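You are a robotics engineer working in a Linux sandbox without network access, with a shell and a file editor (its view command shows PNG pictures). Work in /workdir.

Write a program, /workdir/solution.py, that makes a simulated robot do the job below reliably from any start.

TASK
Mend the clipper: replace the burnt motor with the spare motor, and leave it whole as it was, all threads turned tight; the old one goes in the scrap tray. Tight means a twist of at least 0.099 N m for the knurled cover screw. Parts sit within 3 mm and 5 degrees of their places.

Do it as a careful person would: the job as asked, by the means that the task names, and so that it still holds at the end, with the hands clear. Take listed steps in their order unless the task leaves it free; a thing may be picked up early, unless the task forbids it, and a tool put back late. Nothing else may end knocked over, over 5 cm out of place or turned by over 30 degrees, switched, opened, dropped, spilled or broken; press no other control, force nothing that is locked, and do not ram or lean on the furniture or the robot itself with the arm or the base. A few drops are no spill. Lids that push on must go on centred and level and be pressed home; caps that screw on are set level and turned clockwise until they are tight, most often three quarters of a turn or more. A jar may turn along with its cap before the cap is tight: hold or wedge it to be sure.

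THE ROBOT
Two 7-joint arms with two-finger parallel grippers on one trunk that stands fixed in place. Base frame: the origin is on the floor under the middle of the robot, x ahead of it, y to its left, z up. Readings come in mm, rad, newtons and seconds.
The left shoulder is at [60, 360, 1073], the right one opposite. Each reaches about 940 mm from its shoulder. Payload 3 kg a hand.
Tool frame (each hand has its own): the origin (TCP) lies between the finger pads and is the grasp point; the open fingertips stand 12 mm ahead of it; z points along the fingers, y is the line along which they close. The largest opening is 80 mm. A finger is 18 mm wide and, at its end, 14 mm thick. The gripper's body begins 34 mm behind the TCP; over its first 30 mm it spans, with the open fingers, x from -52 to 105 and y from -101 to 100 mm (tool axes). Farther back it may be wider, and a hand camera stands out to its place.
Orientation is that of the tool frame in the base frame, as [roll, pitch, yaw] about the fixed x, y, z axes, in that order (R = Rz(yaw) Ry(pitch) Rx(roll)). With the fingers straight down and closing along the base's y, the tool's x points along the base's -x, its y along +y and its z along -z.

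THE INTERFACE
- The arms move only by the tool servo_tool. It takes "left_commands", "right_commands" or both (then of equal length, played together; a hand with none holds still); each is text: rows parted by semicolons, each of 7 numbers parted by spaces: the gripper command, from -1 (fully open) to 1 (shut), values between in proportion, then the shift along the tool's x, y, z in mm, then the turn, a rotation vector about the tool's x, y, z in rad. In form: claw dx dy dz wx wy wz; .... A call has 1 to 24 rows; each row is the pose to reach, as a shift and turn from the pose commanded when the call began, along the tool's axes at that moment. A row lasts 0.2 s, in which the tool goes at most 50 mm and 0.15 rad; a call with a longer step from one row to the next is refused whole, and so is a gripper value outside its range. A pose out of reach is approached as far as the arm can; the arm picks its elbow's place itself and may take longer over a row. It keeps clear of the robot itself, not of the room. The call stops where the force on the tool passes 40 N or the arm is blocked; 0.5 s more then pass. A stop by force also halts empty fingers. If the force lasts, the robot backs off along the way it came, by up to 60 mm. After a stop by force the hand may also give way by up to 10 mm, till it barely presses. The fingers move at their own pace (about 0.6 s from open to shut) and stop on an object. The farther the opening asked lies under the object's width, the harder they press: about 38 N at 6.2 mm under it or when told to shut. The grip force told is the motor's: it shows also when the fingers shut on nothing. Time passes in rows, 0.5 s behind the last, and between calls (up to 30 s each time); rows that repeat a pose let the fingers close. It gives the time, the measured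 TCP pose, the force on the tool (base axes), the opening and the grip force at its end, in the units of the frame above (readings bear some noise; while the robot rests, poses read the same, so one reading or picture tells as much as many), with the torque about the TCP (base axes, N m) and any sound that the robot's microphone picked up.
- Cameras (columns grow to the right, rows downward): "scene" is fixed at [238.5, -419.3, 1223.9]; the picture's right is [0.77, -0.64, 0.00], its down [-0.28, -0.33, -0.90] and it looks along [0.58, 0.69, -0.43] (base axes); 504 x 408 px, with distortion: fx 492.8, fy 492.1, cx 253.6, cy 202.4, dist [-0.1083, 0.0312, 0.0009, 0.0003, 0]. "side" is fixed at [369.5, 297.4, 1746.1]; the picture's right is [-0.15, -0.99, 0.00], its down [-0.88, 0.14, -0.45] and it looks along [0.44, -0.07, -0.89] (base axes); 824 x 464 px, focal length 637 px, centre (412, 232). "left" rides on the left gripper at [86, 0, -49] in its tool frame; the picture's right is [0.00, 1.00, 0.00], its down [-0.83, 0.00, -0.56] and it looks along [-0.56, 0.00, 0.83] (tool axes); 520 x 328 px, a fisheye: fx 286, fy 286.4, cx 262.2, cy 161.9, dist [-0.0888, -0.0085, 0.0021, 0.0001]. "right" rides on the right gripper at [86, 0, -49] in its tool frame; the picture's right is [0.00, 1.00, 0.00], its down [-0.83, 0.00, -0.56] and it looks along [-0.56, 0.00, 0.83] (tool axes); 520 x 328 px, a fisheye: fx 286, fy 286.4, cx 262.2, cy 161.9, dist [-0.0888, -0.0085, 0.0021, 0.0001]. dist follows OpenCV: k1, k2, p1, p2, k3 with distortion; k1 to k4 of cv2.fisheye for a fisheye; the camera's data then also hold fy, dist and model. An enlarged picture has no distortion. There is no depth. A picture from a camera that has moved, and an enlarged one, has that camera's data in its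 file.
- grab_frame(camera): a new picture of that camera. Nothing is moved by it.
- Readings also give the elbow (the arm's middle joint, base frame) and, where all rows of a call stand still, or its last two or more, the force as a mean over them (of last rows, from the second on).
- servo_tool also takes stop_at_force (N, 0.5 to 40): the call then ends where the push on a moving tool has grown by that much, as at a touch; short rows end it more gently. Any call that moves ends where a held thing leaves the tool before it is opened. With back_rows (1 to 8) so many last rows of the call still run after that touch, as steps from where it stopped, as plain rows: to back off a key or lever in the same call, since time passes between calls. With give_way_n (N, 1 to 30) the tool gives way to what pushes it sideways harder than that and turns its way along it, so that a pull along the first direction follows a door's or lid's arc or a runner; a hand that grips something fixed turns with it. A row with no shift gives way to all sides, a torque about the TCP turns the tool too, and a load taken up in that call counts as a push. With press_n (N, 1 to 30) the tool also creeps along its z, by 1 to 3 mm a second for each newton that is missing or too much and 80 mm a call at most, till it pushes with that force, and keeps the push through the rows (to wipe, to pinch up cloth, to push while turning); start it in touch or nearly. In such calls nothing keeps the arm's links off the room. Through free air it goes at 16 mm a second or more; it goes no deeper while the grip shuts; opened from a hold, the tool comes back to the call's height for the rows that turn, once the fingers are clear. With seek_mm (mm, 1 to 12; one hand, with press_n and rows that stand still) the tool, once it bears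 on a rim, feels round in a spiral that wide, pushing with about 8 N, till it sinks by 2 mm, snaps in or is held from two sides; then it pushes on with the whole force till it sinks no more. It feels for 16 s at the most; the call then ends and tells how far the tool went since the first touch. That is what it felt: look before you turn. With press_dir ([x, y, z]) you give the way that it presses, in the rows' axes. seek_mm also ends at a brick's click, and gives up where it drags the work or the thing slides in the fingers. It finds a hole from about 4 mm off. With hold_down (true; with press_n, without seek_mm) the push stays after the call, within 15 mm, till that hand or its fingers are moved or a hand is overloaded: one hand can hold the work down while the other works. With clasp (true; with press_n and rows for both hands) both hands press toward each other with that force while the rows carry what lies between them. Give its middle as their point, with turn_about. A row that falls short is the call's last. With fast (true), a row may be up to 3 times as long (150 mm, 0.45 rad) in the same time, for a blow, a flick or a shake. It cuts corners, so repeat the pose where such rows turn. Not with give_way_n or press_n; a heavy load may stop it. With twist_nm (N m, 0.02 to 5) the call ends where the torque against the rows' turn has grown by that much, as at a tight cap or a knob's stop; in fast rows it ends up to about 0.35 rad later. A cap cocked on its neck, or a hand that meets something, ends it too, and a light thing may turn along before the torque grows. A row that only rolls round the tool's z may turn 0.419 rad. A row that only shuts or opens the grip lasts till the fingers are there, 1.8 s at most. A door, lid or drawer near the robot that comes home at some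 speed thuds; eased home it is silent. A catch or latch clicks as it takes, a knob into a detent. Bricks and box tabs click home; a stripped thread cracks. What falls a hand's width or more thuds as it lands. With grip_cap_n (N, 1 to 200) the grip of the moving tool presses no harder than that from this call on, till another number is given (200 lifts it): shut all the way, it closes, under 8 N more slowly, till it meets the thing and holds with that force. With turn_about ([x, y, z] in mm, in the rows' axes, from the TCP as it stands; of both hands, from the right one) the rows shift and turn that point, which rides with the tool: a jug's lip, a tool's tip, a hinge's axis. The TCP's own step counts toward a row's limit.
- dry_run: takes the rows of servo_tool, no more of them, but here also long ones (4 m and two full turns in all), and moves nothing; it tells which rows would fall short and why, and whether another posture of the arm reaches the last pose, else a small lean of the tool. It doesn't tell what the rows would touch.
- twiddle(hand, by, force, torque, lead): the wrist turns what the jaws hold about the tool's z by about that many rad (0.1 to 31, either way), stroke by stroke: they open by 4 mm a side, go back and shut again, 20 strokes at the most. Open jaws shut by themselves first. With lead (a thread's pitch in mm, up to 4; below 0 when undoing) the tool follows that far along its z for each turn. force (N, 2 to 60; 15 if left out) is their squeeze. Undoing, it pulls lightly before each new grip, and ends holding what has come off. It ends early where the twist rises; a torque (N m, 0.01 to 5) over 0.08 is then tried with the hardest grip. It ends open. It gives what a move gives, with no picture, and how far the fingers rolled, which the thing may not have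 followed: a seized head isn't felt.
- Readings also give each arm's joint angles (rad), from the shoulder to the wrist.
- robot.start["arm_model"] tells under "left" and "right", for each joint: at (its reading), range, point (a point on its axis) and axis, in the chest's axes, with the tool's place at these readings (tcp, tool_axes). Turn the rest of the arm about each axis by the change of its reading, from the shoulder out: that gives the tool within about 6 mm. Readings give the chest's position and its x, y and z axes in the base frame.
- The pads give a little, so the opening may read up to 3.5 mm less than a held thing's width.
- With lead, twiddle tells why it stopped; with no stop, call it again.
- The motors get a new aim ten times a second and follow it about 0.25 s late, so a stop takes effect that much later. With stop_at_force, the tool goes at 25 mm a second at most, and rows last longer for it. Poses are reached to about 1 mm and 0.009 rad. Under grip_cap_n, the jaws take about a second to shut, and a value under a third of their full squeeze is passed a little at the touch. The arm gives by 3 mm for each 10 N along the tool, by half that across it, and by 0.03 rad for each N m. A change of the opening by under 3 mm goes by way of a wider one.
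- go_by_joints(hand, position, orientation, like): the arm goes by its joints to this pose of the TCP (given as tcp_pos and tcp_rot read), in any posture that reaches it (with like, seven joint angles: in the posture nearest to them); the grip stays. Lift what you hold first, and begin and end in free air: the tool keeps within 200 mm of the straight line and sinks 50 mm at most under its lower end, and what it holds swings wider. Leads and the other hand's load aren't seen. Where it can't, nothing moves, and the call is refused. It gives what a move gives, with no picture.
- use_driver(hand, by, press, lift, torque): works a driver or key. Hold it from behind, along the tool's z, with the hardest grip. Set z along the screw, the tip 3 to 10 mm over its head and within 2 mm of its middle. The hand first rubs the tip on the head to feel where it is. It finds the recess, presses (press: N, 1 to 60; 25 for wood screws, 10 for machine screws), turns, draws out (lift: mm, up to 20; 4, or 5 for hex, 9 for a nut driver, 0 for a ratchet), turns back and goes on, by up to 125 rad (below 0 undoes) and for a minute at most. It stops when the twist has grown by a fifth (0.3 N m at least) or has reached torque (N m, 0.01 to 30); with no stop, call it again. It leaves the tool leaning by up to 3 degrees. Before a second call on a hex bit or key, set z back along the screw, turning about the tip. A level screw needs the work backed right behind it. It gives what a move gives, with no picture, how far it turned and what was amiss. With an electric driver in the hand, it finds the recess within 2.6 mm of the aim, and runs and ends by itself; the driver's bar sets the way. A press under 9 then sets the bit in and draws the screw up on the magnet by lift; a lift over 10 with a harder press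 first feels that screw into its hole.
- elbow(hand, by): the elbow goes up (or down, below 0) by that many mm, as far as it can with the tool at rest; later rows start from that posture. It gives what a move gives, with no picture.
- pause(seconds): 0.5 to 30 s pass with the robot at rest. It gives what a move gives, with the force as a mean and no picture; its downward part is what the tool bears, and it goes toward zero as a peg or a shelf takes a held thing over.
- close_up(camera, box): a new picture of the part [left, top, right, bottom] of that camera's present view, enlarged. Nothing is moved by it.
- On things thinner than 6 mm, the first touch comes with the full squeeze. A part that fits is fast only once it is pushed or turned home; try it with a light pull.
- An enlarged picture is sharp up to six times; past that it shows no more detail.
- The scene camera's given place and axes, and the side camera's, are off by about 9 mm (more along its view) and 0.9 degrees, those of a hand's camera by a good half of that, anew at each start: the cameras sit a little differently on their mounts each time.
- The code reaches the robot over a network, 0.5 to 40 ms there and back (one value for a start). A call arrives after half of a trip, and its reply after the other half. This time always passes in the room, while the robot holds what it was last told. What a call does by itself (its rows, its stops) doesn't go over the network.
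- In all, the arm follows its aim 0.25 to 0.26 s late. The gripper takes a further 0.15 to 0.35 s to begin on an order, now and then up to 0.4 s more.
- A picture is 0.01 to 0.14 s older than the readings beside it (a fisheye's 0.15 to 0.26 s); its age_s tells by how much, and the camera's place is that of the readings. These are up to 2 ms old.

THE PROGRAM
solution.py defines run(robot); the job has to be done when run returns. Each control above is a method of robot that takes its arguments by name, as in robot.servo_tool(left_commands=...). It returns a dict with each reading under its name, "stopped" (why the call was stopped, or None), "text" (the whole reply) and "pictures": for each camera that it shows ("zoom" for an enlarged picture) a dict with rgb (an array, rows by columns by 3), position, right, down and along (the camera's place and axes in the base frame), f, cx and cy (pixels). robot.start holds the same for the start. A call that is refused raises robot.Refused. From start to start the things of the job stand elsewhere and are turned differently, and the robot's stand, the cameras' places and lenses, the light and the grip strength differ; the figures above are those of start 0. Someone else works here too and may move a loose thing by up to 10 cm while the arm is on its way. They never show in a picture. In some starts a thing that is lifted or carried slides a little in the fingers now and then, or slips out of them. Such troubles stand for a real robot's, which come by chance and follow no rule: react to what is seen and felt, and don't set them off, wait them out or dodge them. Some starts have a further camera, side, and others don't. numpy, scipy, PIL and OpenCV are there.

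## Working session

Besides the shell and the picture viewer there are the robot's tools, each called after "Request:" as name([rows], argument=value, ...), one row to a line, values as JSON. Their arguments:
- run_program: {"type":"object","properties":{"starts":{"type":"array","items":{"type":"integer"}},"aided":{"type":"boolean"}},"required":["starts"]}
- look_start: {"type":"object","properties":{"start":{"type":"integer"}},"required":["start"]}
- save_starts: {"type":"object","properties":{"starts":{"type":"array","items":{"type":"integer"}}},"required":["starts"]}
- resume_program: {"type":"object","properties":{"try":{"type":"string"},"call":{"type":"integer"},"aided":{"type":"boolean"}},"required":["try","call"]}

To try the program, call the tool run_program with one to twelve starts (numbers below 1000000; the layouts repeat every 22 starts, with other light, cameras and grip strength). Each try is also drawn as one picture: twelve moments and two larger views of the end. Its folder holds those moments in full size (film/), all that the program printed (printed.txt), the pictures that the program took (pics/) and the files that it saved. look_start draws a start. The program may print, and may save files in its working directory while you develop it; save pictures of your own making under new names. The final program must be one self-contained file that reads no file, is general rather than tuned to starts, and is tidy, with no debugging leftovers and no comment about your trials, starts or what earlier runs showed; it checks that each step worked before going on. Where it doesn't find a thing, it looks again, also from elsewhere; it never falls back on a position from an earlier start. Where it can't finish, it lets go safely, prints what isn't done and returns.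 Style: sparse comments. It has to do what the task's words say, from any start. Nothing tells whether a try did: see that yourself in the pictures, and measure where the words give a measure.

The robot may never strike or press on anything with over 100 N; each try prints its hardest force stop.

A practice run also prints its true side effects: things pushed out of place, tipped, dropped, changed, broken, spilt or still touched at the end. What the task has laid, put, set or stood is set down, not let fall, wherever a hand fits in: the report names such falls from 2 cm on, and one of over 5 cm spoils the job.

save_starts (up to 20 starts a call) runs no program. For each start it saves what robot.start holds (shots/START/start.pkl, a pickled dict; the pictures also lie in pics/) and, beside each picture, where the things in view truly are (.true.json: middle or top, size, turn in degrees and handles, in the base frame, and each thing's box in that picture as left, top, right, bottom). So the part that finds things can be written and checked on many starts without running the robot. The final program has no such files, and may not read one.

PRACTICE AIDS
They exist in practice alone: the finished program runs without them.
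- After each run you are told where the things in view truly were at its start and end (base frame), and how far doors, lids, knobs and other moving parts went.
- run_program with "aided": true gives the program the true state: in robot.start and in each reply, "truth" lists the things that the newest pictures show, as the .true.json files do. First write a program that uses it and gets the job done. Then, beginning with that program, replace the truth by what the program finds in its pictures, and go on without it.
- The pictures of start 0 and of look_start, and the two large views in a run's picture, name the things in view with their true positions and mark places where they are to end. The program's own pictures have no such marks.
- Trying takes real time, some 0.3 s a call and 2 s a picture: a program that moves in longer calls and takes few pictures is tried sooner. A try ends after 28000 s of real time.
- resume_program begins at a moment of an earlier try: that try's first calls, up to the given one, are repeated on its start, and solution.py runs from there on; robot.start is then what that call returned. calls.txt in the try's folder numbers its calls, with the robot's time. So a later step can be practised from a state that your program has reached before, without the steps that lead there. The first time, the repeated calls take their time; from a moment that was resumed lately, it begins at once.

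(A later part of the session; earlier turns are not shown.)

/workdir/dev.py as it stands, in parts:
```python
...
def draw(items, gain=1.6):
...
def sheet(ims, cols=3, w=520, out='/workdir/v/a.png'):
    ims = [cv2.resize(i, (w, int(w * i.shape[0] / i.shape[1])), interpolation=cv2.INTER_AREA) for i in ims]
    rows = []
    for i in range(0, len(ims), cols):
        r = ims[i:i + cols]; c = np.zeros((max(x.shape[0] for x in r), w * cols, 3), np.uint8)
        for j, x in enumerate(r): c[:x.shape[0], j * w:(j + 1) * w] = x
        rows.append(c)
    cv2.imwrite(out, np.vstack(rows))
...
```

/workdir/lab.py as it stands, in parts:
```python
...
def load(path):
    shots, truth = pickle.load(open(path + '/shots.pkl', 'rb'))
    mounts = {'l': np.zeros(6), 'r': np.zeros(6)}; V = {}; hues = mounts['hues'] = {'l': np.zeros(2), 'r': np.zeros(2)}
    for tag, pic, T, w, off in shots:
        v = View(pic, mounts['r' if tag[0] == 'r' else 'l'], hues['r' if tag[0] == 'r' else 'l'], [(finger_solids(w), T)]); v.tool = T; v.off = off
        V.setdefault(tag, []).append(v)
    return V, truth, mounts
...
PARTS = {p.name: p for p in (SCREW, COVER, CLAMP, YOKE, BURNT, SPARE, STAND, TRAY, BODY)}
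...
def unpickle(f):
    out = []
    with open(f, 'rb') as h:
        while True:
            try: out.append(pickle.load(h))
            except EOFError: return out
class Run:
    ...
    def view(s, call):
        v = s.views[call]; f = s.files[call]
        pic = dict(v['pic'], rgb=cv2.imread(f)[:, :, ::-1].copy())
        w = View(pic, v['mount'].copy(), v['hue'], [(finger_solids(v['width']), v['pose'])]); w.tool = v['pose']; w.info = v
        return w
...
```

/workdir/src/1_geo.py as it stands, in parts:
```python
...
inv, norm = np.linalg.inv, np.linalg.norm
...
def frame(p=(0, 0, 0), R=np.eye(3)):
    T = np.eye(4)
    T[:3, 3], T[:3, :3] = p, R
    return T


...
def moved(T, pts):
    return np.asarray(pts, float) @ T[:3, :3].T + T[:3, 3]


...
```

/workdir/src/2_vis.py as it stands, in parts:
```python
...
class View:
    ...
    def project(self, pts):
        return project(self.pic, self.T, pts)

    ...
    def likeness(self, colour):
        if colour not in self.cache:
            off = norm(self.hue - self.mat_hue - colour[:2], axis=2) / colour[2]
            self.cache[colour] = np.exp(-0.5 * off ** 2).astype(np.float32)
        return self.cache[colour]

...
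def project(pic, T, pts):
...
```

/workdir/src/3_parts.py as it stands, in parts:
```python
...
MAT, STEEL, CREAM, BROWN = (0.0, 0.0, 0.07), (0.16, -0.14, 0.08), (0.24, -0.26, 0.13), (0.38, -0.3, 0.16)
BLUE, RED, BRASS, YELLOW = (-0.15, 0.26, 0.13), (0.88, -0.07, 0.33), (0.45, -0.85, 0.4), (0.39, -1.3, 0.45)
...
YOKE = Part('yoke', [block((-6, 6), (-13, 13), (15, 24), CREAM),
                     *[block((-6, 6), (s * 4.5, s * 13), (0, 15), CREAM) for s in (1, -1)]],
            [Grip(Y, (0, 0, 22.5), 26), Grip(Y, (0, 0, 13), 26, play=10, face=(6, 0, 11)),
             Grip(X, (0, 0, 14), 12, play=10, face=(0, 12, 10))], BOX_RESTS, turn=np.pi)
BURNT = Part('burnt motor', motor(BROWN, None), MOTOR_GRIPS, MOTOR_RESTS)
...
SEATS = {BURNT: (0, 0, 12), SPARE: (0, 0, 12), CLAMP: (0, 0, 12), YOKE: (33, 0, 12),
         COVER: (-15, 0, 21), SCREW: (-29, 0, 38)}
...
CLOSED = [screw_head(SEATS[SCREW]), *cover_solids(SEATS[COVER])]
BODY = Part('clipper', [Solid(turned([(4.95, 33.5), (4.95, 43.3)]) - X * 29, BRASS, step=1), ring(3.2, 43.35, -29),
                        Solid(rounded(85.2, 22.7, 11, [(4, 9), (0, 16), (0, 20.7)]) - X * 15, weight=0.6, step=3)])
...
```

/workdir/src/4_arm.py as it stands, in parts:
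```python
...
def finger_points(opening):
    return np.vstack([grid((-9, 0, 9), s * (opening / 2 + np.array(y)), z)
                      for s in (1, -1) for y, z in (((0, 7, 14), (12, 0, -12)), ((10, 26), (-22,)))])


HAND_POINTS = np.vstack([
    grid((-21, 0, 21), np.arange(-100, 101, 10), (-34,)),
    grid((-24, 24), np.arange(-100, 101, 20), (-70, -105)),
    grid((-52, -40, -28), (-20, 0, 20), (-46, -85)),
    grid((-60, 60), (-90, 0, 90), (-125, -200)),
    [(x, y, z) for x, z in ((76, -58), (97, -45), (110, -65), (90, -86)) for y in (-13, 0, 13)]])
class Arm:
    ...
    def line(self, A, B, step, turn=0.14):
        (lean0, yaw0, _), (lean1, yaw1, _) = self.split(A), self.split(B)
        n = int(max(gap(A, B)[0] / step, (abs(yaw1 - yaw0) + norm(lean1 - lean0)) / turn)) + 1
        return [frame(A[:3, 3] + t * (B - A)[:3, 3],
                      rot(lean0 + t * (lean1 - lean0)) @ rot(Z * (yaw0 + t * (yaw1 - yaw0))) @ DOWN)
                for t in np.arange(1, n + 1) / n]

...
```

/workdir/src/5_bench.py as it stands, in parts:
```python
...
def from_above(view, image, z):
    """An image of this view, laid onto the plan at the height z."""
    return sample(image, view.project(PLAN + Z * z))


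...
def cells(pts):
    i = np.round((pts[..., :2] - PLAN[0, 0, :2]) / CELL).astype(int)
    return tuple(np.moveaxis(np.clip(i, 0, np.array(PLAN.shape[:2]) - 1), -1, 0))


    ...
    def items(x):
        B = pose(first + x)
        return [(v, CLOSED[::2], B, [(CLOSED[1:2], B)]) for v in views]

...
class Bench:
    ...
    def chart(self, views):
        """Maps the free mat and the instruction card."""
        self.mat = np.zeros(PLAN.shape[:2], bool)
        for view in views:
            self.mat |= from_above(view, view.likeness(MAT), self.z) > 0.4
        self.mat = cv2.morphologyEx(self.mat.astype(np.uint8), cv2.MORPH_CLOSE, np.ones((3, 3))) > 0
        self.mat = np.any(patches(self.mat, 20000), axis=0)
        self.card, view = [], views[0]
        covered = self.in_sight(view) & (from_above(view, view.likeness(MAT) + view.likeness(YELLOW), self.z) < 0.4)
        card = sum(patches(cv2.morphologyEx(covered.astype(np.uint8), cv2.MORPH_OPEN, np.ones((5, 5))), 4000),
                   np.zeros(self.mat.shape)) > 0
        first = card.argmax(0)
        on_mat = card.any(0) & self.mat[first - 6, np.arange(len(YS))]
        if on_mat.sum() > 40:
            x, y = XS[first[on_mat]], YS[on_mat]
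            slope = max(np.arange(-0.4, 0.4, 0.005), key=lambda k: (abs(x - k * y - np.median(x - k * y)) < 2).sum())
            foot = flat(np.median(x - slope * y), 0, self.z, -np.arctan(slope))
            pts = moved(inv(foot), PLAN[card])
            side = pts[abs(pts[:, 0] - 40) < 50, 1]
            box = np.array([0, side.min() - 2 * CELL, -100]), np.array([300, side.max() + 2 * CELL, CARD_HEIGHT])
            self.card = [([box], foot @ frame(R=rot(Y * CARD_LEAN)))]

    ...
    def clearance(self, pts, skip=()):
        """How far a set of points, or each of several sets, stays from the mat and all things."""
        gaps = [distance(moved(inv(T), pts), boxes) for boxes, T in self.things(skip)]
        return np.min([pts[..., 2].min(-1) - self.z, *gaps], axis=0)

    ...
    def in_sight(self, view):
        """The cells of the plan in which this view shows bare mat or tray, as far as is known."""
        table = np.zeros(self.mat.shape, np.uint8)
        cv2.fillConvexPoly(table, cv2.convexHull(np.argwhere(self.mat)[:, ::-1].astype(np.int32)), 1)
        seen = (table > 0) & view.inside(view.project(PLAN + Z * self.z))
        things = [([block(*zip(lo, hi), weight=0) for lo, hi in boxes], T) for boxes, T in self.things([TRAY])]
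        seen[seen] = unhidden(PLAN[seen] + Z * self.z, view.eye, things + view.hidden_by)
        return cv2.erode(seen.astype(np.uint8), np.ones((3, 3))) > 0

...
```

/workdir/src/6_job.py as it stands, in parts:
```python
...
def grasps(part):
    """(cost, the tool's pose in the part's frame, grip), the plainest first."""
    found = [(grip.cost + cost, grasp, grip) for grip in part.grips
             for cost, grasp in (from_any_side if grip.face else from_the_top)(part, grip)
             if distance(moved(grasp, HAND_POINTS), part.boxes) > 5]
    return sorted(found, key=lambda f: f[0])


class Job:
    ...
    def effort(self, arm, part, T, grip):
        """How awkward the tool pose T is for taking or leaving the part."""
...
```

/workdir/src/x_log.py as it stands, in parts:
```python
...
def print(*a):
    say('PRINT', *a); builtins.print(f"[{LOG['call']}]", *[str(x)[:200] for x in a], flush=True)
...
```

```bash
cd /workdir; for s in 2 5 11 12 13 15 18 1 3 9 10 14; do ./lg 030 $s | grep -A1 "mat felt" | tr '\n' ' ' | cut -c1-200; echo; done; ./lg 030 10 190 230; for s in 2 5 11 12 13 15 18 1 3 9 14; do echo "-- $s";  ./lg 030 $s | grep -E "DROP|FOUND" | cut -c1-140; done
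```

```text
[30 59] mat felt 742.1 seen 741.8710896178177 at [599.4 255.4 810.] [30 59] cal 6 0.82 [690.05 104.95 742.08] -90.1 mount [3.37 -5.07 -1.7 -0.51 -0.37 -0.55] true [690.0, 105.0, 768.0] -90.0 tilt 0 

[30 60] mat felt 741.9000000000001 seen 741.7990512969717 at [601.5 256.6 808.5] [30 60] cal 6 0.82 [690.05 104.79 741.89] -90.0 mount [-0.94 -3.66 -10.57 0.43 -0.7 0.75] true [690.0, 105.0, 768.0] -9

[29 61] mat felt 742.1 seen 741.9893342181491 at [599.6 255. 809.2] [29 61] cal 6 0.83 [690.35 104.75 742.09] -89.7 mount [0.26 1.74 -1.45 0.45 -0.5 0.08] true [690.0, 105.0, 768.0] -90.0 tilt 0 

[33 67] mat felt 742.2 seen 740.7056970613222 at [699.4 355.9 809.8] [33 67] cal 6 0.76 [790.18 205.08 742.17] -90.1 mount [-2.94 4.23 14.61 -0.38 -0.17 1.44] true [790.0, 205.0, 768.0] -90.0 tilt 0 

[31 60] mat felt 742.0 seen 741.961784320351 at [600.7 205.5 808.8] [31 60] cal 6 0.81 [690.13 55. 742.] -90.0 mount [4.11 4.92 -7.15 -0.94 -0.7 -0.11] true [690.0, 55.0, 768.0] -90.0 tilt 0 

[31 62] mat felt 742.1 seen 741.1060076726865 at [649.7 256.3 809.3] [31 62] cal 6 0.79 [740.08 104.89 742.08] -90.2 mount [3.52 -3.5 5.74 -0.19 -1.17 0.41] true [740.0, 105.0, 768.0] -90.0 tilt 0 

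[33 65] mat felt 742.1 seen 741.7126406124804 at [648. 255.5 808.9] [33 65] cal 6 0.80 [740.17 104.91 742.08] -89.7 mount [6.32 -2.52 -0.9 0.98 -0.32 -0.07] true [740.0, 105.0, 768.0] -90.0 tilt 0 

[35 69] mat felt 742.1 seen 741.4296431980807 at [699.7 304.9 810.3] [35 69] cal 6 0.81 [789.86 154.55 742.05] -90.0 mount [-0.13 2.66 -2.33 -0.85 -0.43 0.48] true [790.0, 155.0, 768.0] -90.0 tilt 0 

[33 66] mat felt 742.0 seen 741.0311470990598 at [650.1 205.7 809.3] [33 66] cal 6 0.81 [739.9 54.72 741.95] -90.2 mount [-3.58 -0.48 -2.78 0.02 -0.69 0.85] true [740.0, 55.0, 768.0] -90.0 tilt 0 

[30 64] mat felt 741.9000000000001 seen 741.4772292135063 at [701. 255. 809.9] [30 64] cal 6 0.80 [789.76 105.08 741.87] -90.2 mount [-3.78 -1.22 5.59 -0.05 -0.04 0.53] true [790.0, 105.0, 768.0] -90.

[30 60] mat felt 742.2 seen 740.9067363161961 at [599.4 256.2 807.9] [30 60] cal 6 0.78 [689.97 104.61 742.17] -90.7 mount [-0.46 2.31 2.42 -0.07 0.1 -0.14] true [690.0, 105.0, 768.0] -90.0 tilt 0 

[35 63] mat felt 742.2 seen 741.972564081023 at [599.2 254.9 809.9] [35 63] cal 6 0.79 [690.12 104.8 742.18] -89.9 mount [-2.95 0.57 4.81 -0.14 -0.28 -0.21] true [690.0, 105.0, 768.0] -90.0 tilt 0 

[200 368] holds w 13.2 grip 47.5 at [689.2 105.4 788.1]
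[208 378] load 1.68
[212 385] ! left [689.2 105.3 795.4] w 13.2 | heard pop 
[214 387] load 0.04
[215 388] put clamp mat tcp [680.5 354.99 776.1]
[218 396] ! left [680.2 355.4 775.7] w 13.2 touch 
[222 400] see recheck clamp 0.79 at [680.48 355.13 758.02] yaw -90.5 tilt 0.0 true [681.0, 355.0, 758.0] -90.0 tilt 0 pic 222
[222 400] plan yoke none
[222 400] plan yoke none
[222 400] PRINT take out the yoke: no way to carry the yoke was found
[223 411] PRINT Not done: take out the yoke; drop burnt motor; drop burnt motor; put the burnt motor in the scrap tray; drop spare motor; drop spare motor; find the seat of the spare motor; 
[223 411] end
-- 2
[229 400] DROP burnt motor seat [2.91 0.2 58.42]
[258 457] FOUND [691.81 97.31 765.76] -89 9 true [692.0, 97.0, 765.0] -89.0 tilt 9
[289 532] DROP burnt motor clipper [12.95 17.53 41.62]
[318 590] FOUND [685.5 92.33 771.85] -117 90 true [685.0, 92.0, 772.0] -116.0 tilt 89
[383 741] DROP spare motor seat [1.4 -0.79 55.81]
-- 5
[215 393] DROP burnt motor seat [2.42 -0.43 59.65]
[237 427] FOUND [690.38 95.41 763.89] -88 0 true [690.0, 95.0, 764.0] -88.0 tilt 0
[250 455] DROP burnt motor clipper [82.24 13.8 60.74]
[262 474] FOUND [697.5 -56.59 751.89] 90 0 true [697.0, -56.0, 752.0] 90.0 tilt 180
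[309 560] DROP spare motor seat [5.83 -0.15 51.72]
[321 579] FOUND [764.26 97.33 751.89] -91 0 true [764.0, 97.0, 752.0] -91.0 tilt 180
[332 604] DROP spare motor clipper [40.66 19.42 47.59]
[351 647] FOUND [772.23 103.35 755.34] 6 70 true [772.0, 103.0, 755.0] 6.0 tilt 68
-- 11
[226 412] DROP burnt motor seat [3.02 -5.14 55.37]
[255 469] FOUND [680.34 90.4 770.98] -112 17 true [680.0, 90.0, 771.0] -112.0 tilt 18
[288 546] DROP burnt motor clipper [106.16 28.13 50.63]
[307 587] FOUND [732.09 -36.19 755.59] -87 90 true [732.0, -37.0, 755.0] -88.0 tilt 82
[367 725] DROP spare motor seat [3.38 -0.78 46.08]
[415 890] FOUND [691.28 95.42 764.09] -91 0 true [691.0, 96.0, 764.0] -91.0 tilt 0
[429 919] DROP spare motor clipper [102.17 -23.29 52.46]
[448 961] FOUND [643.32 -12.69 769.99] -15 48 true [643.0, -13.0, 770.0] -16.0 tilt 132
-- 12
[242 424] DROP burnt motor seat [4.53 -5.8 56.1]
[284 545] FOUND [784.26 196.68 767.13] -90 25 true [784.0, 196.0, 767.0] -90.0 tilt 26
[317 626] DROP burnt motor clipper [98.38 -15.22 41.]
[329 644] FOUND [770.16 58.19 752.17] -39 0 true [770.0, 58.0, 752.0] -38.0 tilt 0
[374 731] DROP spare motor seat [-1.83 -3.28 54.66]
-- 13
[226 398] DROP burnt motor seat [3.67 5.47 42.45]
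[265 514] FOUND [691.95 35.19 770.66] -96 13 true [692.0, 35.0, 770.0] -96.0 tilt 13
[294 586] DROP burnt motor clipper [51.67 -21.87 48.37]
[306 606] FOUND [605.73 -14.07 752.] -92 0 true [606.0, -14.0, 752.0] -92.0 tilt 180
[354 705] DROP spare motor seat [-2.45 -5.08 53.42]
-- 15
[211 389] DROP burnt motor seat [1.34 -4.35 33.94]
[253 510] FOUND [734.62 94.29 766.79] -90 23 true [734.0, 94.0, 767.0] -90.0 tilt 25
[284 586] DROP burnt motor clipper [76.66 -30.81 40.93]
[296 603] FOUND [672.18 -3.45 752.08] -124 0 true [672.0, -4.0, 752.0] -124.0 tilt 0
[345 696] DROP spare motor seat [-1.82 3.24 55.63]
[413 947] FOUND [737.73 94.92 766.35] -78 9 true [738.0, 95.0, 766.0] -78.0 tilt 11
[456 1030] DROP spare motor clipper [19.74 13.88 59.63]
[475 1072] FOUND [692.03 80.32 759.51] -13 16 true [692.0, 80.0, 760.0] -13.0 tilt 16
-- 18
[220 392] DROP burnt motor seat [4.34 3.75 48.92]
[249 448] FOUND [744.28 96.56 766.3] -90 20 true [744.0, 96.0, 766.0] -91.0 tilt 21
[297 557] DROP burnt motor clipper [38.84 23.18 47.02]
[309 575] FOUND [804.02 132.85 752.08] 49 0 true [804.0, 133.0, 752.0] 49.0 tilt 0
-- 1
[222 405] DROP burnt motor seat [3.25 -5.17 51.73]
[264 527] FOUND [778.51 170.13 774.63] 134 39 true [779.0, 170.0, 774.0] 134.0 tilt 39
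-- 3
[217 393] DROP burnt motor seat [5.12 -2.92 59.77]
[259 514] FOUND [731.8 19.37 770.93] -40 12 true [732.0, 20.0, 771.0] -40.0 tilt 13
[287 585] DROP burnt motor clipper [-5.93 21.08 58.18]
[299 603] FOUND [811.42 67.56 751.95] -74 0 true [812.0, 68.0, 752.0] -74.0 tilt 180
[360 740] DROP spare motor seat [-2.91 2.74 51.3]
[372 759] FOUND [665.41 53.31 751.95] 126 0 true [665.0, 54.0, 752.0] 126.0 tilt 0
[384 788] DROP spare motor clipper [12.24 23.18 60.55]
[403 830] FOUND [817.1 46.1 756.97] -53 91 true [817.0, 46.0, 770.0] 94.0 tilt 90
-- 9
[257 457] DROP burnt motor seat [2.21 -0.5 43.03]
[286 515] FOUND [783.34 96.88 768.97] -103 11 true [783.0, 97.0, 769.0] -103.0 tilt 11
[383 746] DROP burnt motor clipper [71.78 -20.45 57.18]
[395 764] FOUND [714.33 21.49 751.87] -98 0 true [715.0, 21.0, 752.0] -98.0 tilt 180
[428 851] DROP spare motor seat [0.08 1.11 47.27]
-- 14
[231 409] DROP burnt motor seat [5.72 -3.41 45.61]
[273 533] FOUND [697.08 94.99 767.1] -90 29 true [697.0, 95.0, 767.0] -90.0 tilt 30
[315 635] DROP burnt motor clipper [38.42 26.21 49.48]
[327 653] FOUND [816.93 72.38 752.18] -100 0 true [817.0, 72.0, 752.0] -101.0 tilt 0
[417 838] DROP spare motor seat [2.6 -1.62 41.12]
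```

```bash
cd /workdir; ./lg 030 10 150 200 170; cat > /tmp/t9.py <<'E'
from lab import *
import types
R=Run(30,10); z,P,card,mat=pickle.load(open(R.dir+'/bench.pkl','rb'))
robot=types.SimpleNamespace(start=pickle.load(open('/workdir/shots/0/start.pkl','rb')))
j=Job(robot); b=j.bench; b.z,b.card,b.mat=z,card,mat; b.poses={PARTS[k]:T for k,T in P.items() if k not in('cover','screw')}
for p in (YOKE,BURNT): b.poses[p]=b.poses[BODY]@frame(SEATS[p])
(box,),C=card[0]; print(moved(C,[[0,box[0][1],0],[0,box[1][1],0]]))
for cost,g,grip in grasps(YOKE)[:4]:
    T=b.poses[YOKE]@g; print(cost,T[:3,3],j.effort(j.left,YOKE,T,grip),b.clearance(moved(T,finger_points(grip.width+grip.play)),[YOKE]),b.clearance(moved(T,HAND_POINTS),[YOKE]))
E
./py /tmp/t9.py
```

```text
[152 292] ! left [700.1 279.7 772.8] w 14.1 touch 
[156 295] see recheck screw 0.91 at [700.03 279.22 758.87] yaw -76.5 tilt 0.0 true [700.0, 279.0, 758.0] 104.0 tilt 0 pic 156
[156 295] plan cover 77: left grasp [-0. -1.96 22.87] lean 8 yaw -91 goal [590. 310. 742.17] -91 spare 282 hand 39
[156 295] plan cover 86: left grasp [-0. -1.96 22.87] lean 8 yaw -91 goal [590. -50. 742.17] -91 spare 143 hand 36
[156 295] pick left cover
[159 313] see recheck cover 0.62 at [689.82 119.48 777.8] yaw -91.0 tilt 0.0 true [690.0, 120.0, 778.0] -90.0 tilt 0 pic 159
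[167 322] holds w 44.8 grip 47.3 at [687.9 118.7 786.6]
[170 326] load 0.29
[171 327] put cover mat tcp [587.96 309.21 765.58]
[174 335] ! left [588.1 309. 765.9] w 44.8 touch 
[178 338] see recheck cover 0.69 at [593. 311.27 756.8] yaw -91.8 tilt 0.0 true [593.0, 312.0, 757.0] -91.0 tilt 0 pic 178
[184 349] see refit_clipper clipper 0.63 at [690.53 119.92 768.36] yaw -90.7 tilt 0.0 true [690.0, 106.0, 768.0] -90.0 tilt 0 pic 181
[184 349] refit True [689.54 105.11 742.17] -90.8 true [690.0, 106.0, 768.0] -90.0 tilt 0 [181, 184]
[184 349] plan clamp 30: left grasp [0. 0. 33.2] lean 0 yaw -1 goal [680. 355. 742.17] -91 spare 174 hand 40
[184 349] pick left clamp
[187 356] see recheck clamp 0.62 at [688.71 105.52 770.02] yaw -91.5 tilt 0.0 true [690.0, 105.0, 770.0] -90.0 tilt 0 pic 187
[200 368] holds w 13.2 grip 47.5 at [689.2 105.4 788.1]
[[ 730.31 -337.74  742.17]
 [ 760.25  660.29  742.17]]
0.0 [689.58  71.62 776.67] inf 2.0 -11.118278085685972
0.0 [689.58  71.62 776.67] inf 2.0 -11.118278085685972
2.0 [689.58  71.62 777.67] inf 3.0 -10.664287585946397
2.0 [689.58  71.62 777.67] inf 3.0 -10.664287585946397
```

```bash
cd /workdir; cat > /tmp/t5.py <<'E'
from lab import *
ims=[]
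for run,s in [(30,k) for k in (10,2,5,11,12,13,15,18,14)]:
    R=Run(run,s);F=unpickle(R.dir+'/finds.pkl')
    last=[v for v in R.views.values() if v['side']=='left'][-1]
    b=Bench(); f=F[0]; b.z=f['z']; b.poses={PARTS[k]:T for k,T in f['poses'].items()}
    cs=[c for c in R.views if not R.files[c].endswith('zoom.png')][:2]
    V=[R.view(c) for c in cs]
    for w in V: w.mount=last['mount']; w.mat_hue=last['hue']
    b.chart(V); v=V[0]
    im=from_above(v,v.rgb[:,:,::-1].copy(),b.z)
    (box,),C=b.card[0]; b.card=[]
    covered = b.in_sight(v) & (from_above(v, v.likeness(MAT) + v.likeness(YELLOW), b.z) < 0.4)
    im[covered,1]=255
    e=moved(C,[[0,box[0][1],0],[0,box[1][1],0]]); print(s,(e-b.poses[BODY][:3,3])[:,:2].round().ravel(), round(norm(e[0]-e[1])))
    i=cells(e); cv2.line(im,(int(i[1][0]),int(i[0][0])),(int(i[1][1]),int(i[0][1])),(0,0,255),1)
    ims.append(im[60:270,50:])
sheet(ims,3,450)
E
./py /tmp/t5.py
```

```text
10 [  40. -442.   70.  556.] 998
2 [ 33. 131.  39. 548.] 417
5 [ 65. 134.  61. 533.] 398
11 [ 55.  73.  40. 556.] 484
12 [ 52.  36.  62. 542.] 505
13 [ 37. 111.  44. 560.] 449
15 [ 54.  93.  59. 558.] 465
18 [ 65.  89.  58. 559.] 471
14 [ 30. 121.  24. 558.] 436
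```

View /workdir/v/a.png

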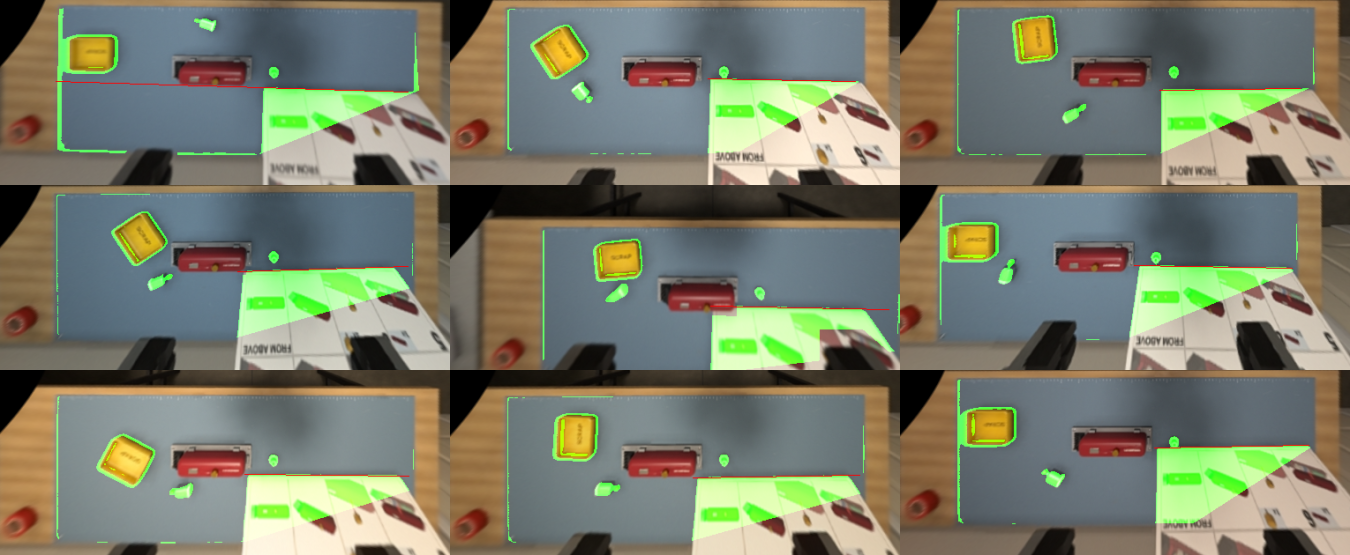

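```bash
cd /workdir; sed -i 's/cv2.MORPH_OPEN, np.ones((5, 5))), 4000)/cv2.MORPH_OPEN, np.ones((15, 15))), 4000)/' src/5_bench.py; ./py /tmp/t5.py | tr '\n' ';'; echo; ./lg 030 10 0 32 | grep cal; cat > /tmp/t10.py <<'E'
from lab import *
R=Run(30,10); cs=[c for c in R.views if c<27 and R.files[c].endswith('zoom.png')]
last=[v for v in R.views.values() if v['side']=='left'][-1]
V=[R.view(c) for c in cs]
for v in V: v.mount=last['mount']
B=pickle.load(open(R.dir+'/bench.pkl','rb'))[1]['clipper']
sheet(draw([(v,CLOSED[::2],B,[(CLOSED[1:2],B)]) for v in V],1.2),3,440)
E
./py /tmp/t10.py
```

```text
10 [ 58. 140.  69. 499.] 359;2 [ 33. 131.  39. 506.] 375;5 [ 64. 134.  61. 475.] 341;11 [ 54.  73.  40. 542.] 469;12 [ 52.  36.  61. 494.] 457;13 [ 37. 111.  43. 511.] 399;15 [ 54.  93.  59. 543.] 450;18 [ 65.  89.  58. 547.] 459;14 [ 31. 121.  23. 518.] 397;
[10 20] cal 1 0.85 [687.63 104.37 743.03] -90.5 mount [0.02 0.01 0.07 -0.37 -0.17 -0.11] true [690.0, 105.0, 768.0] -90.0 tilt 0
[13 25] cal 2 0.84 [689.29 104.57 742.15] -90.6 mount [1.05 2.58 1.72 0.31 -0.5 -0.32] true [690.0, 105.0, 768.0] -90.0 tilt 0
[16 30] cal 3 0.82 [689.92 104.85 741.26] -90.2 mount [-0.33 2.41 2.87 0.24 0.18 -0.83] true [690.0, 105.0, 768.0] -90.0 tilt 0
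[19 37] cal 4 0.79 [690.02 104.66 740.75] -90.2 mount [-0.53 1.73 3.15 0.04 0.18 -0.77] true [690.0, 105.0, 768.0] -90.0 tilt 0
[22 42] cal 5 0.79 [690.04 104.54 741.] -90.4 mount [-0.47 1.8 2.94 0. 0.09 -0.59] true [690.0, 105.0, 768.0] -90.0 tilt 0
[25 48] cal 6 0.78 [689.94 104.58 740.91] -90.5 mount [-0.35 1.61 3.29 -0.03 0.05 -0.65] true [690.0, 105.0, 768.0] -90.0 tilt 0
[30 60] cal 6 0.78 [689.97 104.61 742.17] -90.7 mount [-0.46 2.31 2.42 -0.07 0.1 -0.14] true [690.0, 105.0, 768.0] -90.0 tilt 0
```

View /workdir/v/a.png

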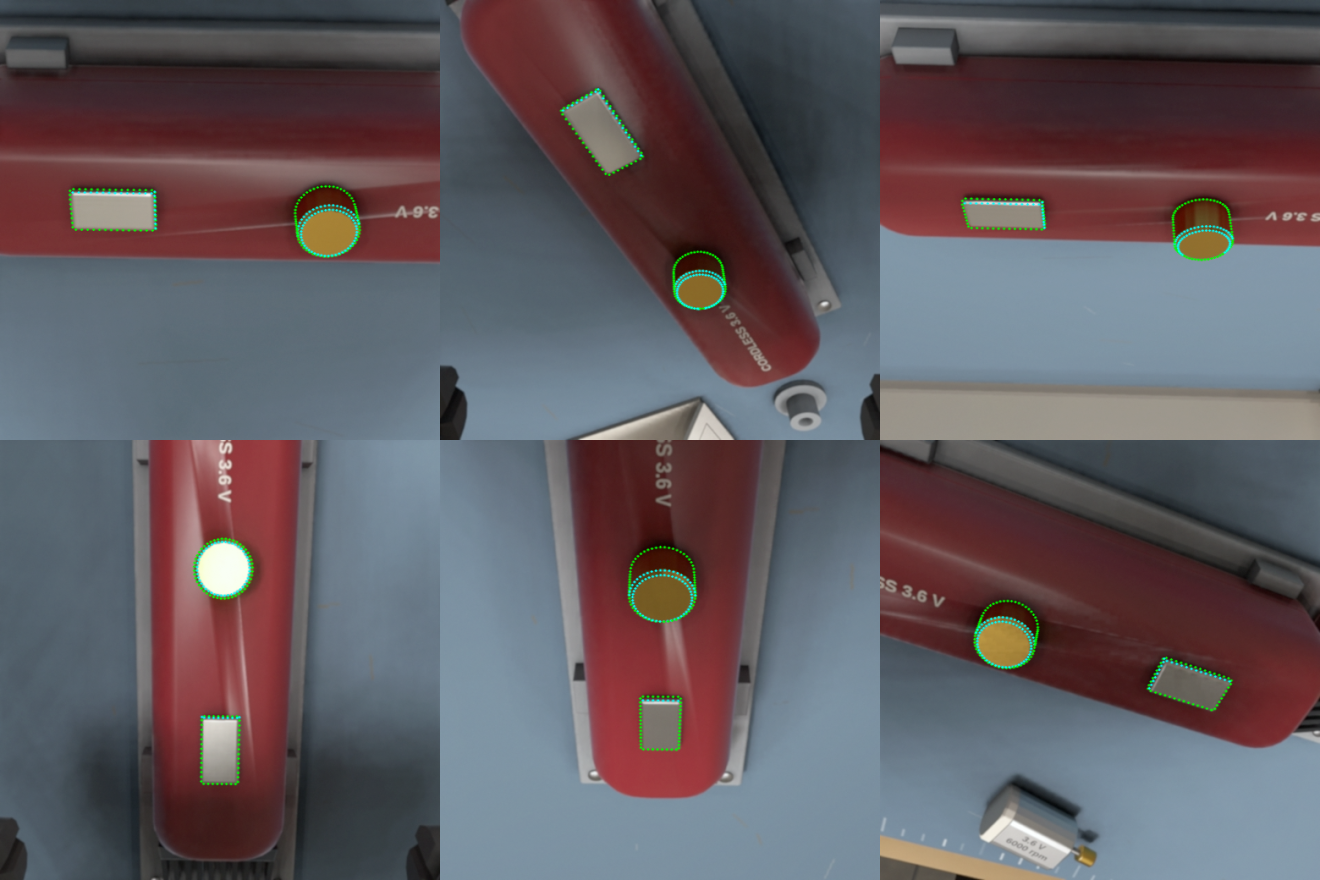

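```bash
cd /workdir; sed -i 's/cv2.fillConvexPoly(table, cv2.convexHull(np.argwhere(self.mat)\[:, ::-1\].astype(np.int32)), 1)/cv2.fillConvexPoly(table, np.int32(cv2.boxPoints(cv2.minAreaRect(cv2.findNonZero(np.uint8(self.mat))))), 1)/' src/5_bench.py; sed -i 's/for run,s in \[(30,k) for k in (10,2,5,11,12,13,15,18,14)\]:/for run,s in [(30,k) for k in (10,2,5,11,12,13,15,18,14)]+[(29,k) for k in (0,1,3,4,6,7,8,9,16,17,19)]:/' /tmp/t5.py; ./py /tmp/t5.py | sed 's/  */ /g' | tr '\n' ';'; echo; for s in 2 12 13 9 14 11 15; do echo "-- $s"; ./lg 030 $s | sed -n '/DROP spare/,$p' | grep -E "spots|identify|tumbled" | head -7 | sed 's/see //; s/spare motor//; s/ true.*tilt [0-9]* pic/ pic/' | cut -c1-150; done
cat > /tmp/t11.py <<'E'
from lab import *
ims=[]
for s in (2,12,13,9,14,15):
    R=Run(30,s); S=[x for x in unpickle(R.dir+'/spots.pkl') if x['part']=='spare motor'][0]
    for c in S['calls'][:2]:
        v=R.view(c); u=v.project(moved(S['poses']['clipper'],(0,0,25))).astype(int)
        im=v.rgb[:,:,::-1].copy(); L=(v.likeness(STEEL)*255).astype(np.uint8)
        sl=np.s_[max(u[1]-110,0):u[1]+110,max(u[0]-110,0):u[0]+110]
        ims+= [im[sl], cv2.cvtColor(L[sl],cv2.COLOR_GRAY2BGR)]
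sheet(ims,8,170)
E
./py /tmp/t11.py
```

```text
10 [ 58. 140. 72. 591.] 451;2 [ 32. 131. 41. 569.] 439;5 [ 64. 135. 61. 578.] 443;11 [ 55. 73. 40. 571.] 498;12 [ 52. 36. 61. 494.] 457;13 [ 37. 111. 44. 581.] 470;15 [ 54. 93. 59. 573.] 481;18 [ 65. 89. 58. 577.] 488;14 [ 30. 121. 24. 572.] 451;0 [ 57. 93. 59. 578.] 485;1 [ 58. 113. 10. 575.] 465;3 [ 60. 135. 44. 578.] 443;4 [ 59. 64. 49. 572.] 508;6 [ 65. 84. 50. 566.] 483;7 [ 54. 133. -6. 572.] 443;8 [ 52. 9. 62. 494.] 485;9 [ 41. 128. 59. 581.] 454;16 [ 56. 89. 52. 570.] 481;17 [ 50. 129. 56. 580.] 451;19 [ 57. 127. 30. 575.] 449;
-- 2
[395 760] identify  0.23 at [718.89 102.69 755.58] yaw -100.6 tilt 90.0 pic 395
[402 785] identify  0.24 at [720.11 98.88 755.58] yaw 90.9 tilt 90.0 pic 402
[402 785] tumbled  0.31 at [711.63 98.28 754.63] yaw -97.4 tilt 83.3 pic 402
[405 820] identify  0.13 at [904.22 -297.11 755.58] yaw 123.9 tilt 90.0 pic 405
[405 820] identify  0.13 at [904.22 -297.11 755.58] yaw 123.9 tilt 90.0 pic 405
[405 820] tumbled  0.48 at [897.68 -280.37 760.52] yaw -13.6 tilt 11.2 pic 405
[414 852] spots [710.07 10.03 749.08] [671.07 10.03 749.08] [689.07 22.03 770.08] true [692.0, 105.0, 769.0] -116.0 tilt 88 [408, 411, 414]
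-- 12
[386 751] identify  0.04 at [843.74 -221.92 755.67] yaw -168.1 tilt 90.0 pic 386
[393 775] identify  0.06 at [874. -227.69 755.67] yaw 179.7 tilt 90.0 pic 393
[393 775] tumbled  0.07 at [841.58 -223.65 743.8] yaw -35.3 tilt 46.0 pic 393
[402 819] spots [810.2 109.93 749.17] [777.2 109.93 749.17] [789.2 124.93 773.17] true [783.0, 196.0, 767.0] -90.0 tilt 29 [396, 399, 402]
[409 831] identify  0.39 at [799.59 114.24 755.67] yaw -0.1 tilt 90.0 pic 409
[416 855] identify  0.37 at [796.36 118.63 752.17] yaw 1.0 tilt 0.0 pic 416
[416 855] tumbled  0.46 at [805.68 116.72 727.35] yaw -58.4 tilt 92.9 pic 416
-- 13
[366 725] identify  0.10 at [706.8 -335.39 755.5] yaw -37.8 tilt 90.0 pic 366
[369 740] identify  0.11 at [703.11 -328.8 755.5] yaw -92.0 tilt 90.0 pic 369
[369 740] tumbled  0.18 at [695.52 -324.86 733.83] yaw -113.3 tilt 71.7 pic 369
[376 783] identify  0.21 at [597.18 -257.3 755.5] yaw 74.7 tilt 90.0 pic 376
[379 798] identify  0.17 at [597.79 -257.05 755.5] yaw 86.6 tilt 90.0 pic 379
[379 798] tumbled  0.18 at [598.18 -260.19 752.26] yaw 71.5 tilt 75.4 pic 379
[389 845] spots [711.04 -39.74 749.] [681.04 -39.74 749.] [696.04 -27.74 773.] true [690.0, 46.0, 764.0] -91.0 tilt 0 [383, 386, 389]
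-- 9
[440 871] identify  0.07 at [837.26 -293.23 751.87] yaw 0.5 tilt 0.0 pic 440
[440 871] identify  0.07 at [837.26 -293.23 751.87] yaw 0.5 tilt 0.0 pic 440
[440 871] tumbled  0.14 at [883.5 -293.87 782.54] yaw -143.3 tilt 46.3 pic 440
[449 916] spots [810.04 9.78 748.87] [771.04 9.78 748.87] [789.04 21.78 769.87] true [788.0, 96.0, 764.0] -90.0 tilt 0 [443, 446, 449]
[456 928] identify  0.52 at [795.51 14.2 755.37] yaw -0.6 tilt 90.0 pic 456
[463 952] identify  0.42 at [795.51 14.27 755.37] yaw -0.5 tilt 90.0 pic 463
[463 952] tumbled  0.40 at [784.28 15.82 756.1] yaw -177.0 tilt 82.9 pic 463
-- 14
[429 858] identify  0.12 at [711.6 -280.71 755.68] yaw -24.9 tilt 90.0 pic 429
[436 882] identify  0.11 at [711.77 -280.65 755.68] yaw -24.7 tilt 90.0 pic 436
[436 882] tumbled  0.19 at [713.42 -269.49 728.03] yaw -62.5 tilt 77.2 pic 436
[445 926] spots [671.17 9.55 749.18] [710.17 9.55 749.18] [689.17 21.55 770.18] true [693.0, 95.0, 769.0] -72.0 tilt 25 [439, 442, 445]
[452 939] identify  0.38 at [681.6 24.77 770.18] yaw -88.9 tilt 90.0 pic 452
[459 963] identify  0.38 at [682.93 17.77 752.18] yaw 179.8 tilt 0.0 pic 459
[459 963] tumbled  0.39 at [690.84 17.98 751.27] yaw 1.9 tilt 24.2 pic 459
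-- 11
[379 746] identify  0.07 at [744.73 -321.08 752.09] yaw -1.0 tilt 0.0 pic 379
[386 770] identify  0.05 at [752.87 -322.69 752.09] yaw 0.7 tilt 0.0 pic 386
[386 770] tumbled  0.07 at [749.44 -338.98 727.83] yaw -150.6 tilt 46.4 pic 386
[395 815] spots [711.42 9.72 749.09] [690.42 102.72 767.09] [750.42 228.72 749.09] true [691.0, 96.0, 764.0] -91.0 tilt 0 [389, 392, 395]
[402 827] identify  0.38 at [702.02 25.7 755.59] yaw 89.9 tilt 90.0 pic 402
[409 851] identify  0.37 at [697.56 17.35 752.09] yaw -3.3 tilt 0.0 pic 409
[409 851] tumbled  0.42 at [695.37 14.71 730.58] yaw -170.7 tilt 87.9 pic 409
-- 15
[357 716] identify  0.11 at [985.73 0.95 755.58] yaw -111.5 tilt 90.0 pic 357
[364 740] identify  0.09 at [979.25 21.78 755.58] yaw 95.9 tilt 90.0 pic 364
[364 740] tumbled  0.19 at [986.64 24.25 761.79] yaw 103.2 tilt 51.7 pic 364
[373 785] spots [720.82 9.34 749.08] [762.82 9.34 749.08] [735.82 105.34 773.08] true [738.0, 95.0, 766.0] -78.0 tilt 11 [367, 370, 373]
[380 797] identify  0.42 at [741.35 12.2 755.58] yaw -0.5 tilt 90.0 pic 380
[387 820] identify  0.41 at [735.3 17.12 752.08] yaw 179.8 tilt 0.0 pic 387
[387 820] tumbled  0.37 at [747.18 13.41 735.17] yaw -179.5 tilt 86.5 pic 387
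```

View /workdir/v/a.png

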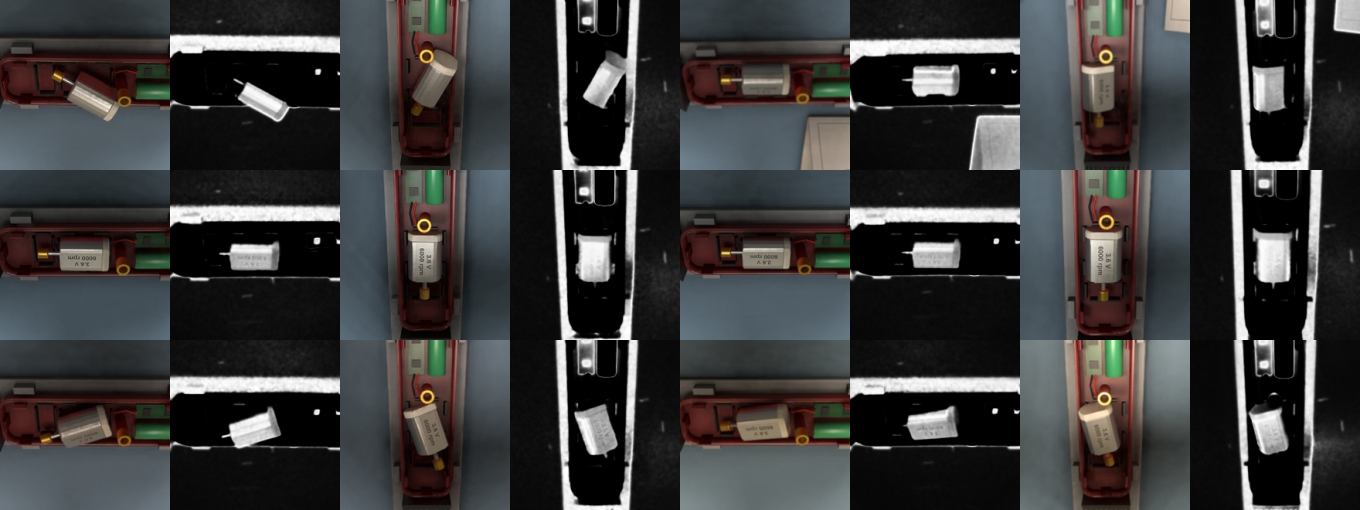

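```bash
cd /workdir; ./lg 030 5 351 470 165 | grep -vE "identify|hunt|touch"; echo; ./lg 030 3 403 603 165 | grep -vE "identify|hunt|touch|refit"
```

```text
[351 647] see tumbled spare motor 0.78 at [772.23 103.35 755.34] yaw 5.6 tilt 70.0 true [772.0, 103.0, 755.0] 6.0 tilt 68 pic 351
[351 647] FOUND [772.23 103.35 755.34] 6 70 true [772.0, 103.0, 755.0] 6.0 tilt 68
[357 687] see refit_clipper clipper 0.70 at [690.65 119.68 768.08] yaw -90.0 tilt 0.0 true [690.0, 105.0, 768.0] -90.0 tilt 0 pic 354
[357 687] refit True [689.42 105.11 741.89] -90.3 true [690.0, 105.0, 768.0] -90.0 tilt 0 [354, 357]
[357 687] plan spare motor none
[357 687] plan spare motor 171: left grasp [9. 2.82 11.03] lean 20 yaw -180 goal [600.05 33.95 755.39] -90 spare 210 hand 19
[357 687] pick left spare motor
[360 698] see recheck spare motor 0.74 at [772.29 103.61 755.34] yaw 5.6 tilt 70.0 true [772.0, 103.0, 755.0] 6.0 tilt 68 pic 360
[367 706] holds w 55.3 grip 48.2 at [771.9 103.6 758.3]
[368 707] put spare motor between tcp [589.01 25.01 758.18]
[385 737] PRINT spare motor: it has to be taken again
[385 737] plan spare motor none
[385 737] plan spare motor 172: left grasp [9. -3. 10.] lean 0 yaw -0 goal [599.95 15.95 755.39] 90 spare 164 hand 27
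[385 737] pick left spare motor
[388 765] see recheck spare motor 0.76 at [591.71 24.95 755.39] yaw -90.5 tilt 90.0 true [591.0, 25.0, 755.0] -90.0 tilt 82 pic 388
[393 772] holds w 55.3 grip 47.9 at [591.8 24.8 758.4]
[394 774] put spare motor between tcp [589.91 25. 758.4]
[411 801] PRINT spare motor: it has to be taken again
[411 801] plan spare motor none
[411 801] plan spare motor 172: left grasp [9. 3. 10.] lean 0 yaw -180 goal [600.05 33.95 755.39] -90 spare 164 hand 27
[411 801] pick left spare motor
[414 829] see recheck spare motor 0.70 at [591.58 25.64 755.39] yaw 90.3 tilt 90.0 true [591.0, 25.0, 755.0] 90.0 tilt 82 pic 414
[420 836] holds w 55.2 grip 47.7 at [591.7 24.7 757.9]
[421 838] put spare motor between tcp [589.88 25. 757.9]
[439 869] PRINT spare motor: it has to be taken again
[439 869] plan spare motor none
[439 869] plan spare motor 171: left grasp [9. -3. 10.] lean 0 yaw -180 goal [599.95 15.95 755.39] 90 spare 164 hand 27
[439 869] pick left spare motor
[442 897] see recheck spare motor 0.86 at [589.43 25.85 755.39] yaw -90.5 tilt 90.0 true [590.0, 26.0, 755.0] -91.0 tilt 82 pic 442
[449 906] holds w 55.4 grip 47.6 at [589.7 25.1 759.2]
[450 907] put spare motor between tcp [589.73 25. 759.2]
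[468 938] PRINT spare motor: it has to be taken again
[468 938] plan spare motor none
[468 938] plan spare motor 172: left grasp [9. 3. 10.] lean 0 yaw -180 goal [600.05 33.95 755.39] -90 spare 164 hand 27
[468 938] pick left spare motor

[403 830] see tumbled spare motor 0.57 at [817.1 46.1 756.97] yaw -52.9 tilt 90.5 true [817.0, 46.0, 770.0] 94.0 tilt 90 pic 403
[403 830] FOUND [817.1 46.1 756.97] -53 91 true [817.0, 46.0, 770.0] 94.0 tilt 90
[409 870] plan spare motor none
[409 870] plan spare motor 252: left grasp [-11.49 9.64 10.] lean 50 yaw 90 goal [645.03 18.96 755.45] -90 spare 169 hand 7
[409 870] pick left spare motor
[413 894] see recheck spare motor 0.38 at [814.25 44.25 756.97] yaw -67.6 tilt 90.5 true [817.0, 46.0, 770.0] 94.0 tilt 90 pic 413
[429 931] see tumbled spare motor 0.57 at [816.93 45.95 756.95] yaw -101.9 tilt 89.5 true [817.0, 46.0, 770.0] 94.0 tilt 90 pic 429
[429 931] PRINT spare motor: it was not where it had been
[429 931] plan spare motor none
[429 931] plan spare motor 189: left grasp [5.64 -0.7 11.93] lean 20 yaw 20 goal [645. -5.04 760.95] -0 spare 147 hand 34
[429 931] pick left spare motor
[433 968] see recheck spare motor 0.53 at [817.45 45.72 769.95] yaw -91.6 tilt 90.0 true [817.0, 46.0, 770.0] 94.0 tilt 90 pic 433
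[437 974] holds w 26.2 grip 43.2 at [816.3 48.1 766.8]
[438 975] put spare motor between tcp [632.53 -5.89 766.8]
[454 1000] PRINT spare motor: it has to be taken again
[454 1000] plan spare motor none
[454 1000] plan spare motor 181: left grasp [2.6 0. 8.5] lean 30 yaw -0 goal [645. 9.96 760.95] -0 spare 22 hand 13
[454 1000] pick left spare motor
[457 1035] see recheck spare motor 0.57 at [633.69 -6. 769.95] yaw 178.8 tilt 90.0 true [634.0, -6.0, 770.0] -172.0 tilt 90 pic 457
[464 1043] holds w 26.1 grip 43.0 at [632.3 -5.8 763.6]
[465 1044] put spare motor between tcp [636.39 9.99 763.6]
[482 1073] PRINT spare motor: it has to be taken again
[482 1073] plan spare motor none
[482 1073] plan spare motor 181: left grasp [2.6 0. 8.5] lean 30 yaw -0 goal [645. 9.96 760.95] -0 spare 22 hand 13
[482 1073] pick left spare motor
[485 1108] see recheck spare motor 0.59 at [635.76 9.78 769.95] yaw -176.3 tilt 90.0 true [636.0, 10.0, 770.0] 9.0 tilt 90 pic 485
[491 1115] holds w 26.0 grip 43.5 at [634.8 10.1 763.9]
[492 1116] put spare motor between tcp [635.94 10. 763.9]
[509 1144] PRINT spare motor: it has to be taken again
[509 1144] plan spare motor none
[509 1144] plan spare motor 181: left grasp [2.6 0. 8.5] lean 30 yaw -0 goal [645. 9.96 760.95] -0 spare 22 hand 13
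[509 1144] pick left spare motor
[513 1181] see recheck spare motor 0.64 at [634.89 9.59 769.95] yaw 179.1 tilt 90.0 true [635.0, 10.0, 770.0] -175.0 tilt 90 pic 513
[517 1186] holds w 26.1 grip 42.8 at [633. 9.6 763.9]
[518 1188] put spare motor between tcp [636.89 9.99 763.9]
[535 1216] PRINT spare motor: it has to be taken again
[535 1216] plan spare motor none
[535 1216] plan spare motor 181: left grasp [2.6 0. 8.5] lean 30 yaw -0 goal [645. 9.96 760.95] -0 spare 22 hand 13
[535 1216] pick left spare motor
[539 1252] see recheck spare motor 0.50 at [634.5 9.8 769.95] yaw 179.2 tilt 90.0 true [635.0, 10.0, 770.0] 5.0 tilt 90 pic 539
[543 1258] holds w 26.0 grip 42.6 at [633.3 10.2 763.2]
[544 1259] put spare motor between tcp [636.2 10. 763.2]
[561 1288] PRINT spare motor: it has to be taken again
[561 1288] plan spare motor none
[561 1288] plan spare motor 92: left grasp [11.83 0. 20.49] lean 30 yaw 60 goal [639.53 2.78 741.95] -120 spare 96 hand 11
[561 1288] pick left spare motor
[565 1325] see recheck spare motor 0.76 at [635.21 8.94 769.95] yaw -5.6 tilt 90.0 true [635.0, 9.0, 770.0] -175.0 tilt 90 pic 565
[569 1330] holds w 25.5 grip 42.7 at [624.6 9.6 772.3]
[570 1332] put spare motor between tcp [633.82 -7.03 762.57]
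[579 1350] see recheck spare motor 0.82 at [634.28 -4.68 751.95] yaw -120.7 tilt 0.0 true [635.0, -5.0, 752.0] -121.0 tilt 180 pic 579
[579 1350] plan spare motor 10: left grasp [0. 0. 19.] lean 0 yaw -90 goal [740.24 52.75 755.95] -90 spare 49 hand 23
[579 1350] pick left spare motor
[583 1359] see recheck spare motor 0.82 at [634.56 -4.47 751.95] yaw -120.7 tilt 0.0 true [635.0, -5.0, 752.0] -121.0 tilt 180 pic 583
[590 1367] holds w 25.5 grip 43.3 at [639.4 4. 760.9]
[591 1368] put spare motor seat tcp [740.24 53.51 774.9]
[594 1372] see check_grasp spare motor 0.75 at [740.23 44.13 795.64] yaw -90.5 tilt 0.1 true [740.0, 44.0, 796.0] -91.0 tilt 180 pic 594
[602 1382] see recheck spare motor 0.64 at [739.49 43.61 763.95] yaw -90.2 tilt 0.0 true [740.0, 44.0, 764.0] -90.0 tilt 180 pic 602
[603 1386] PRINT The clipper is mended.
[603 1386] end
```

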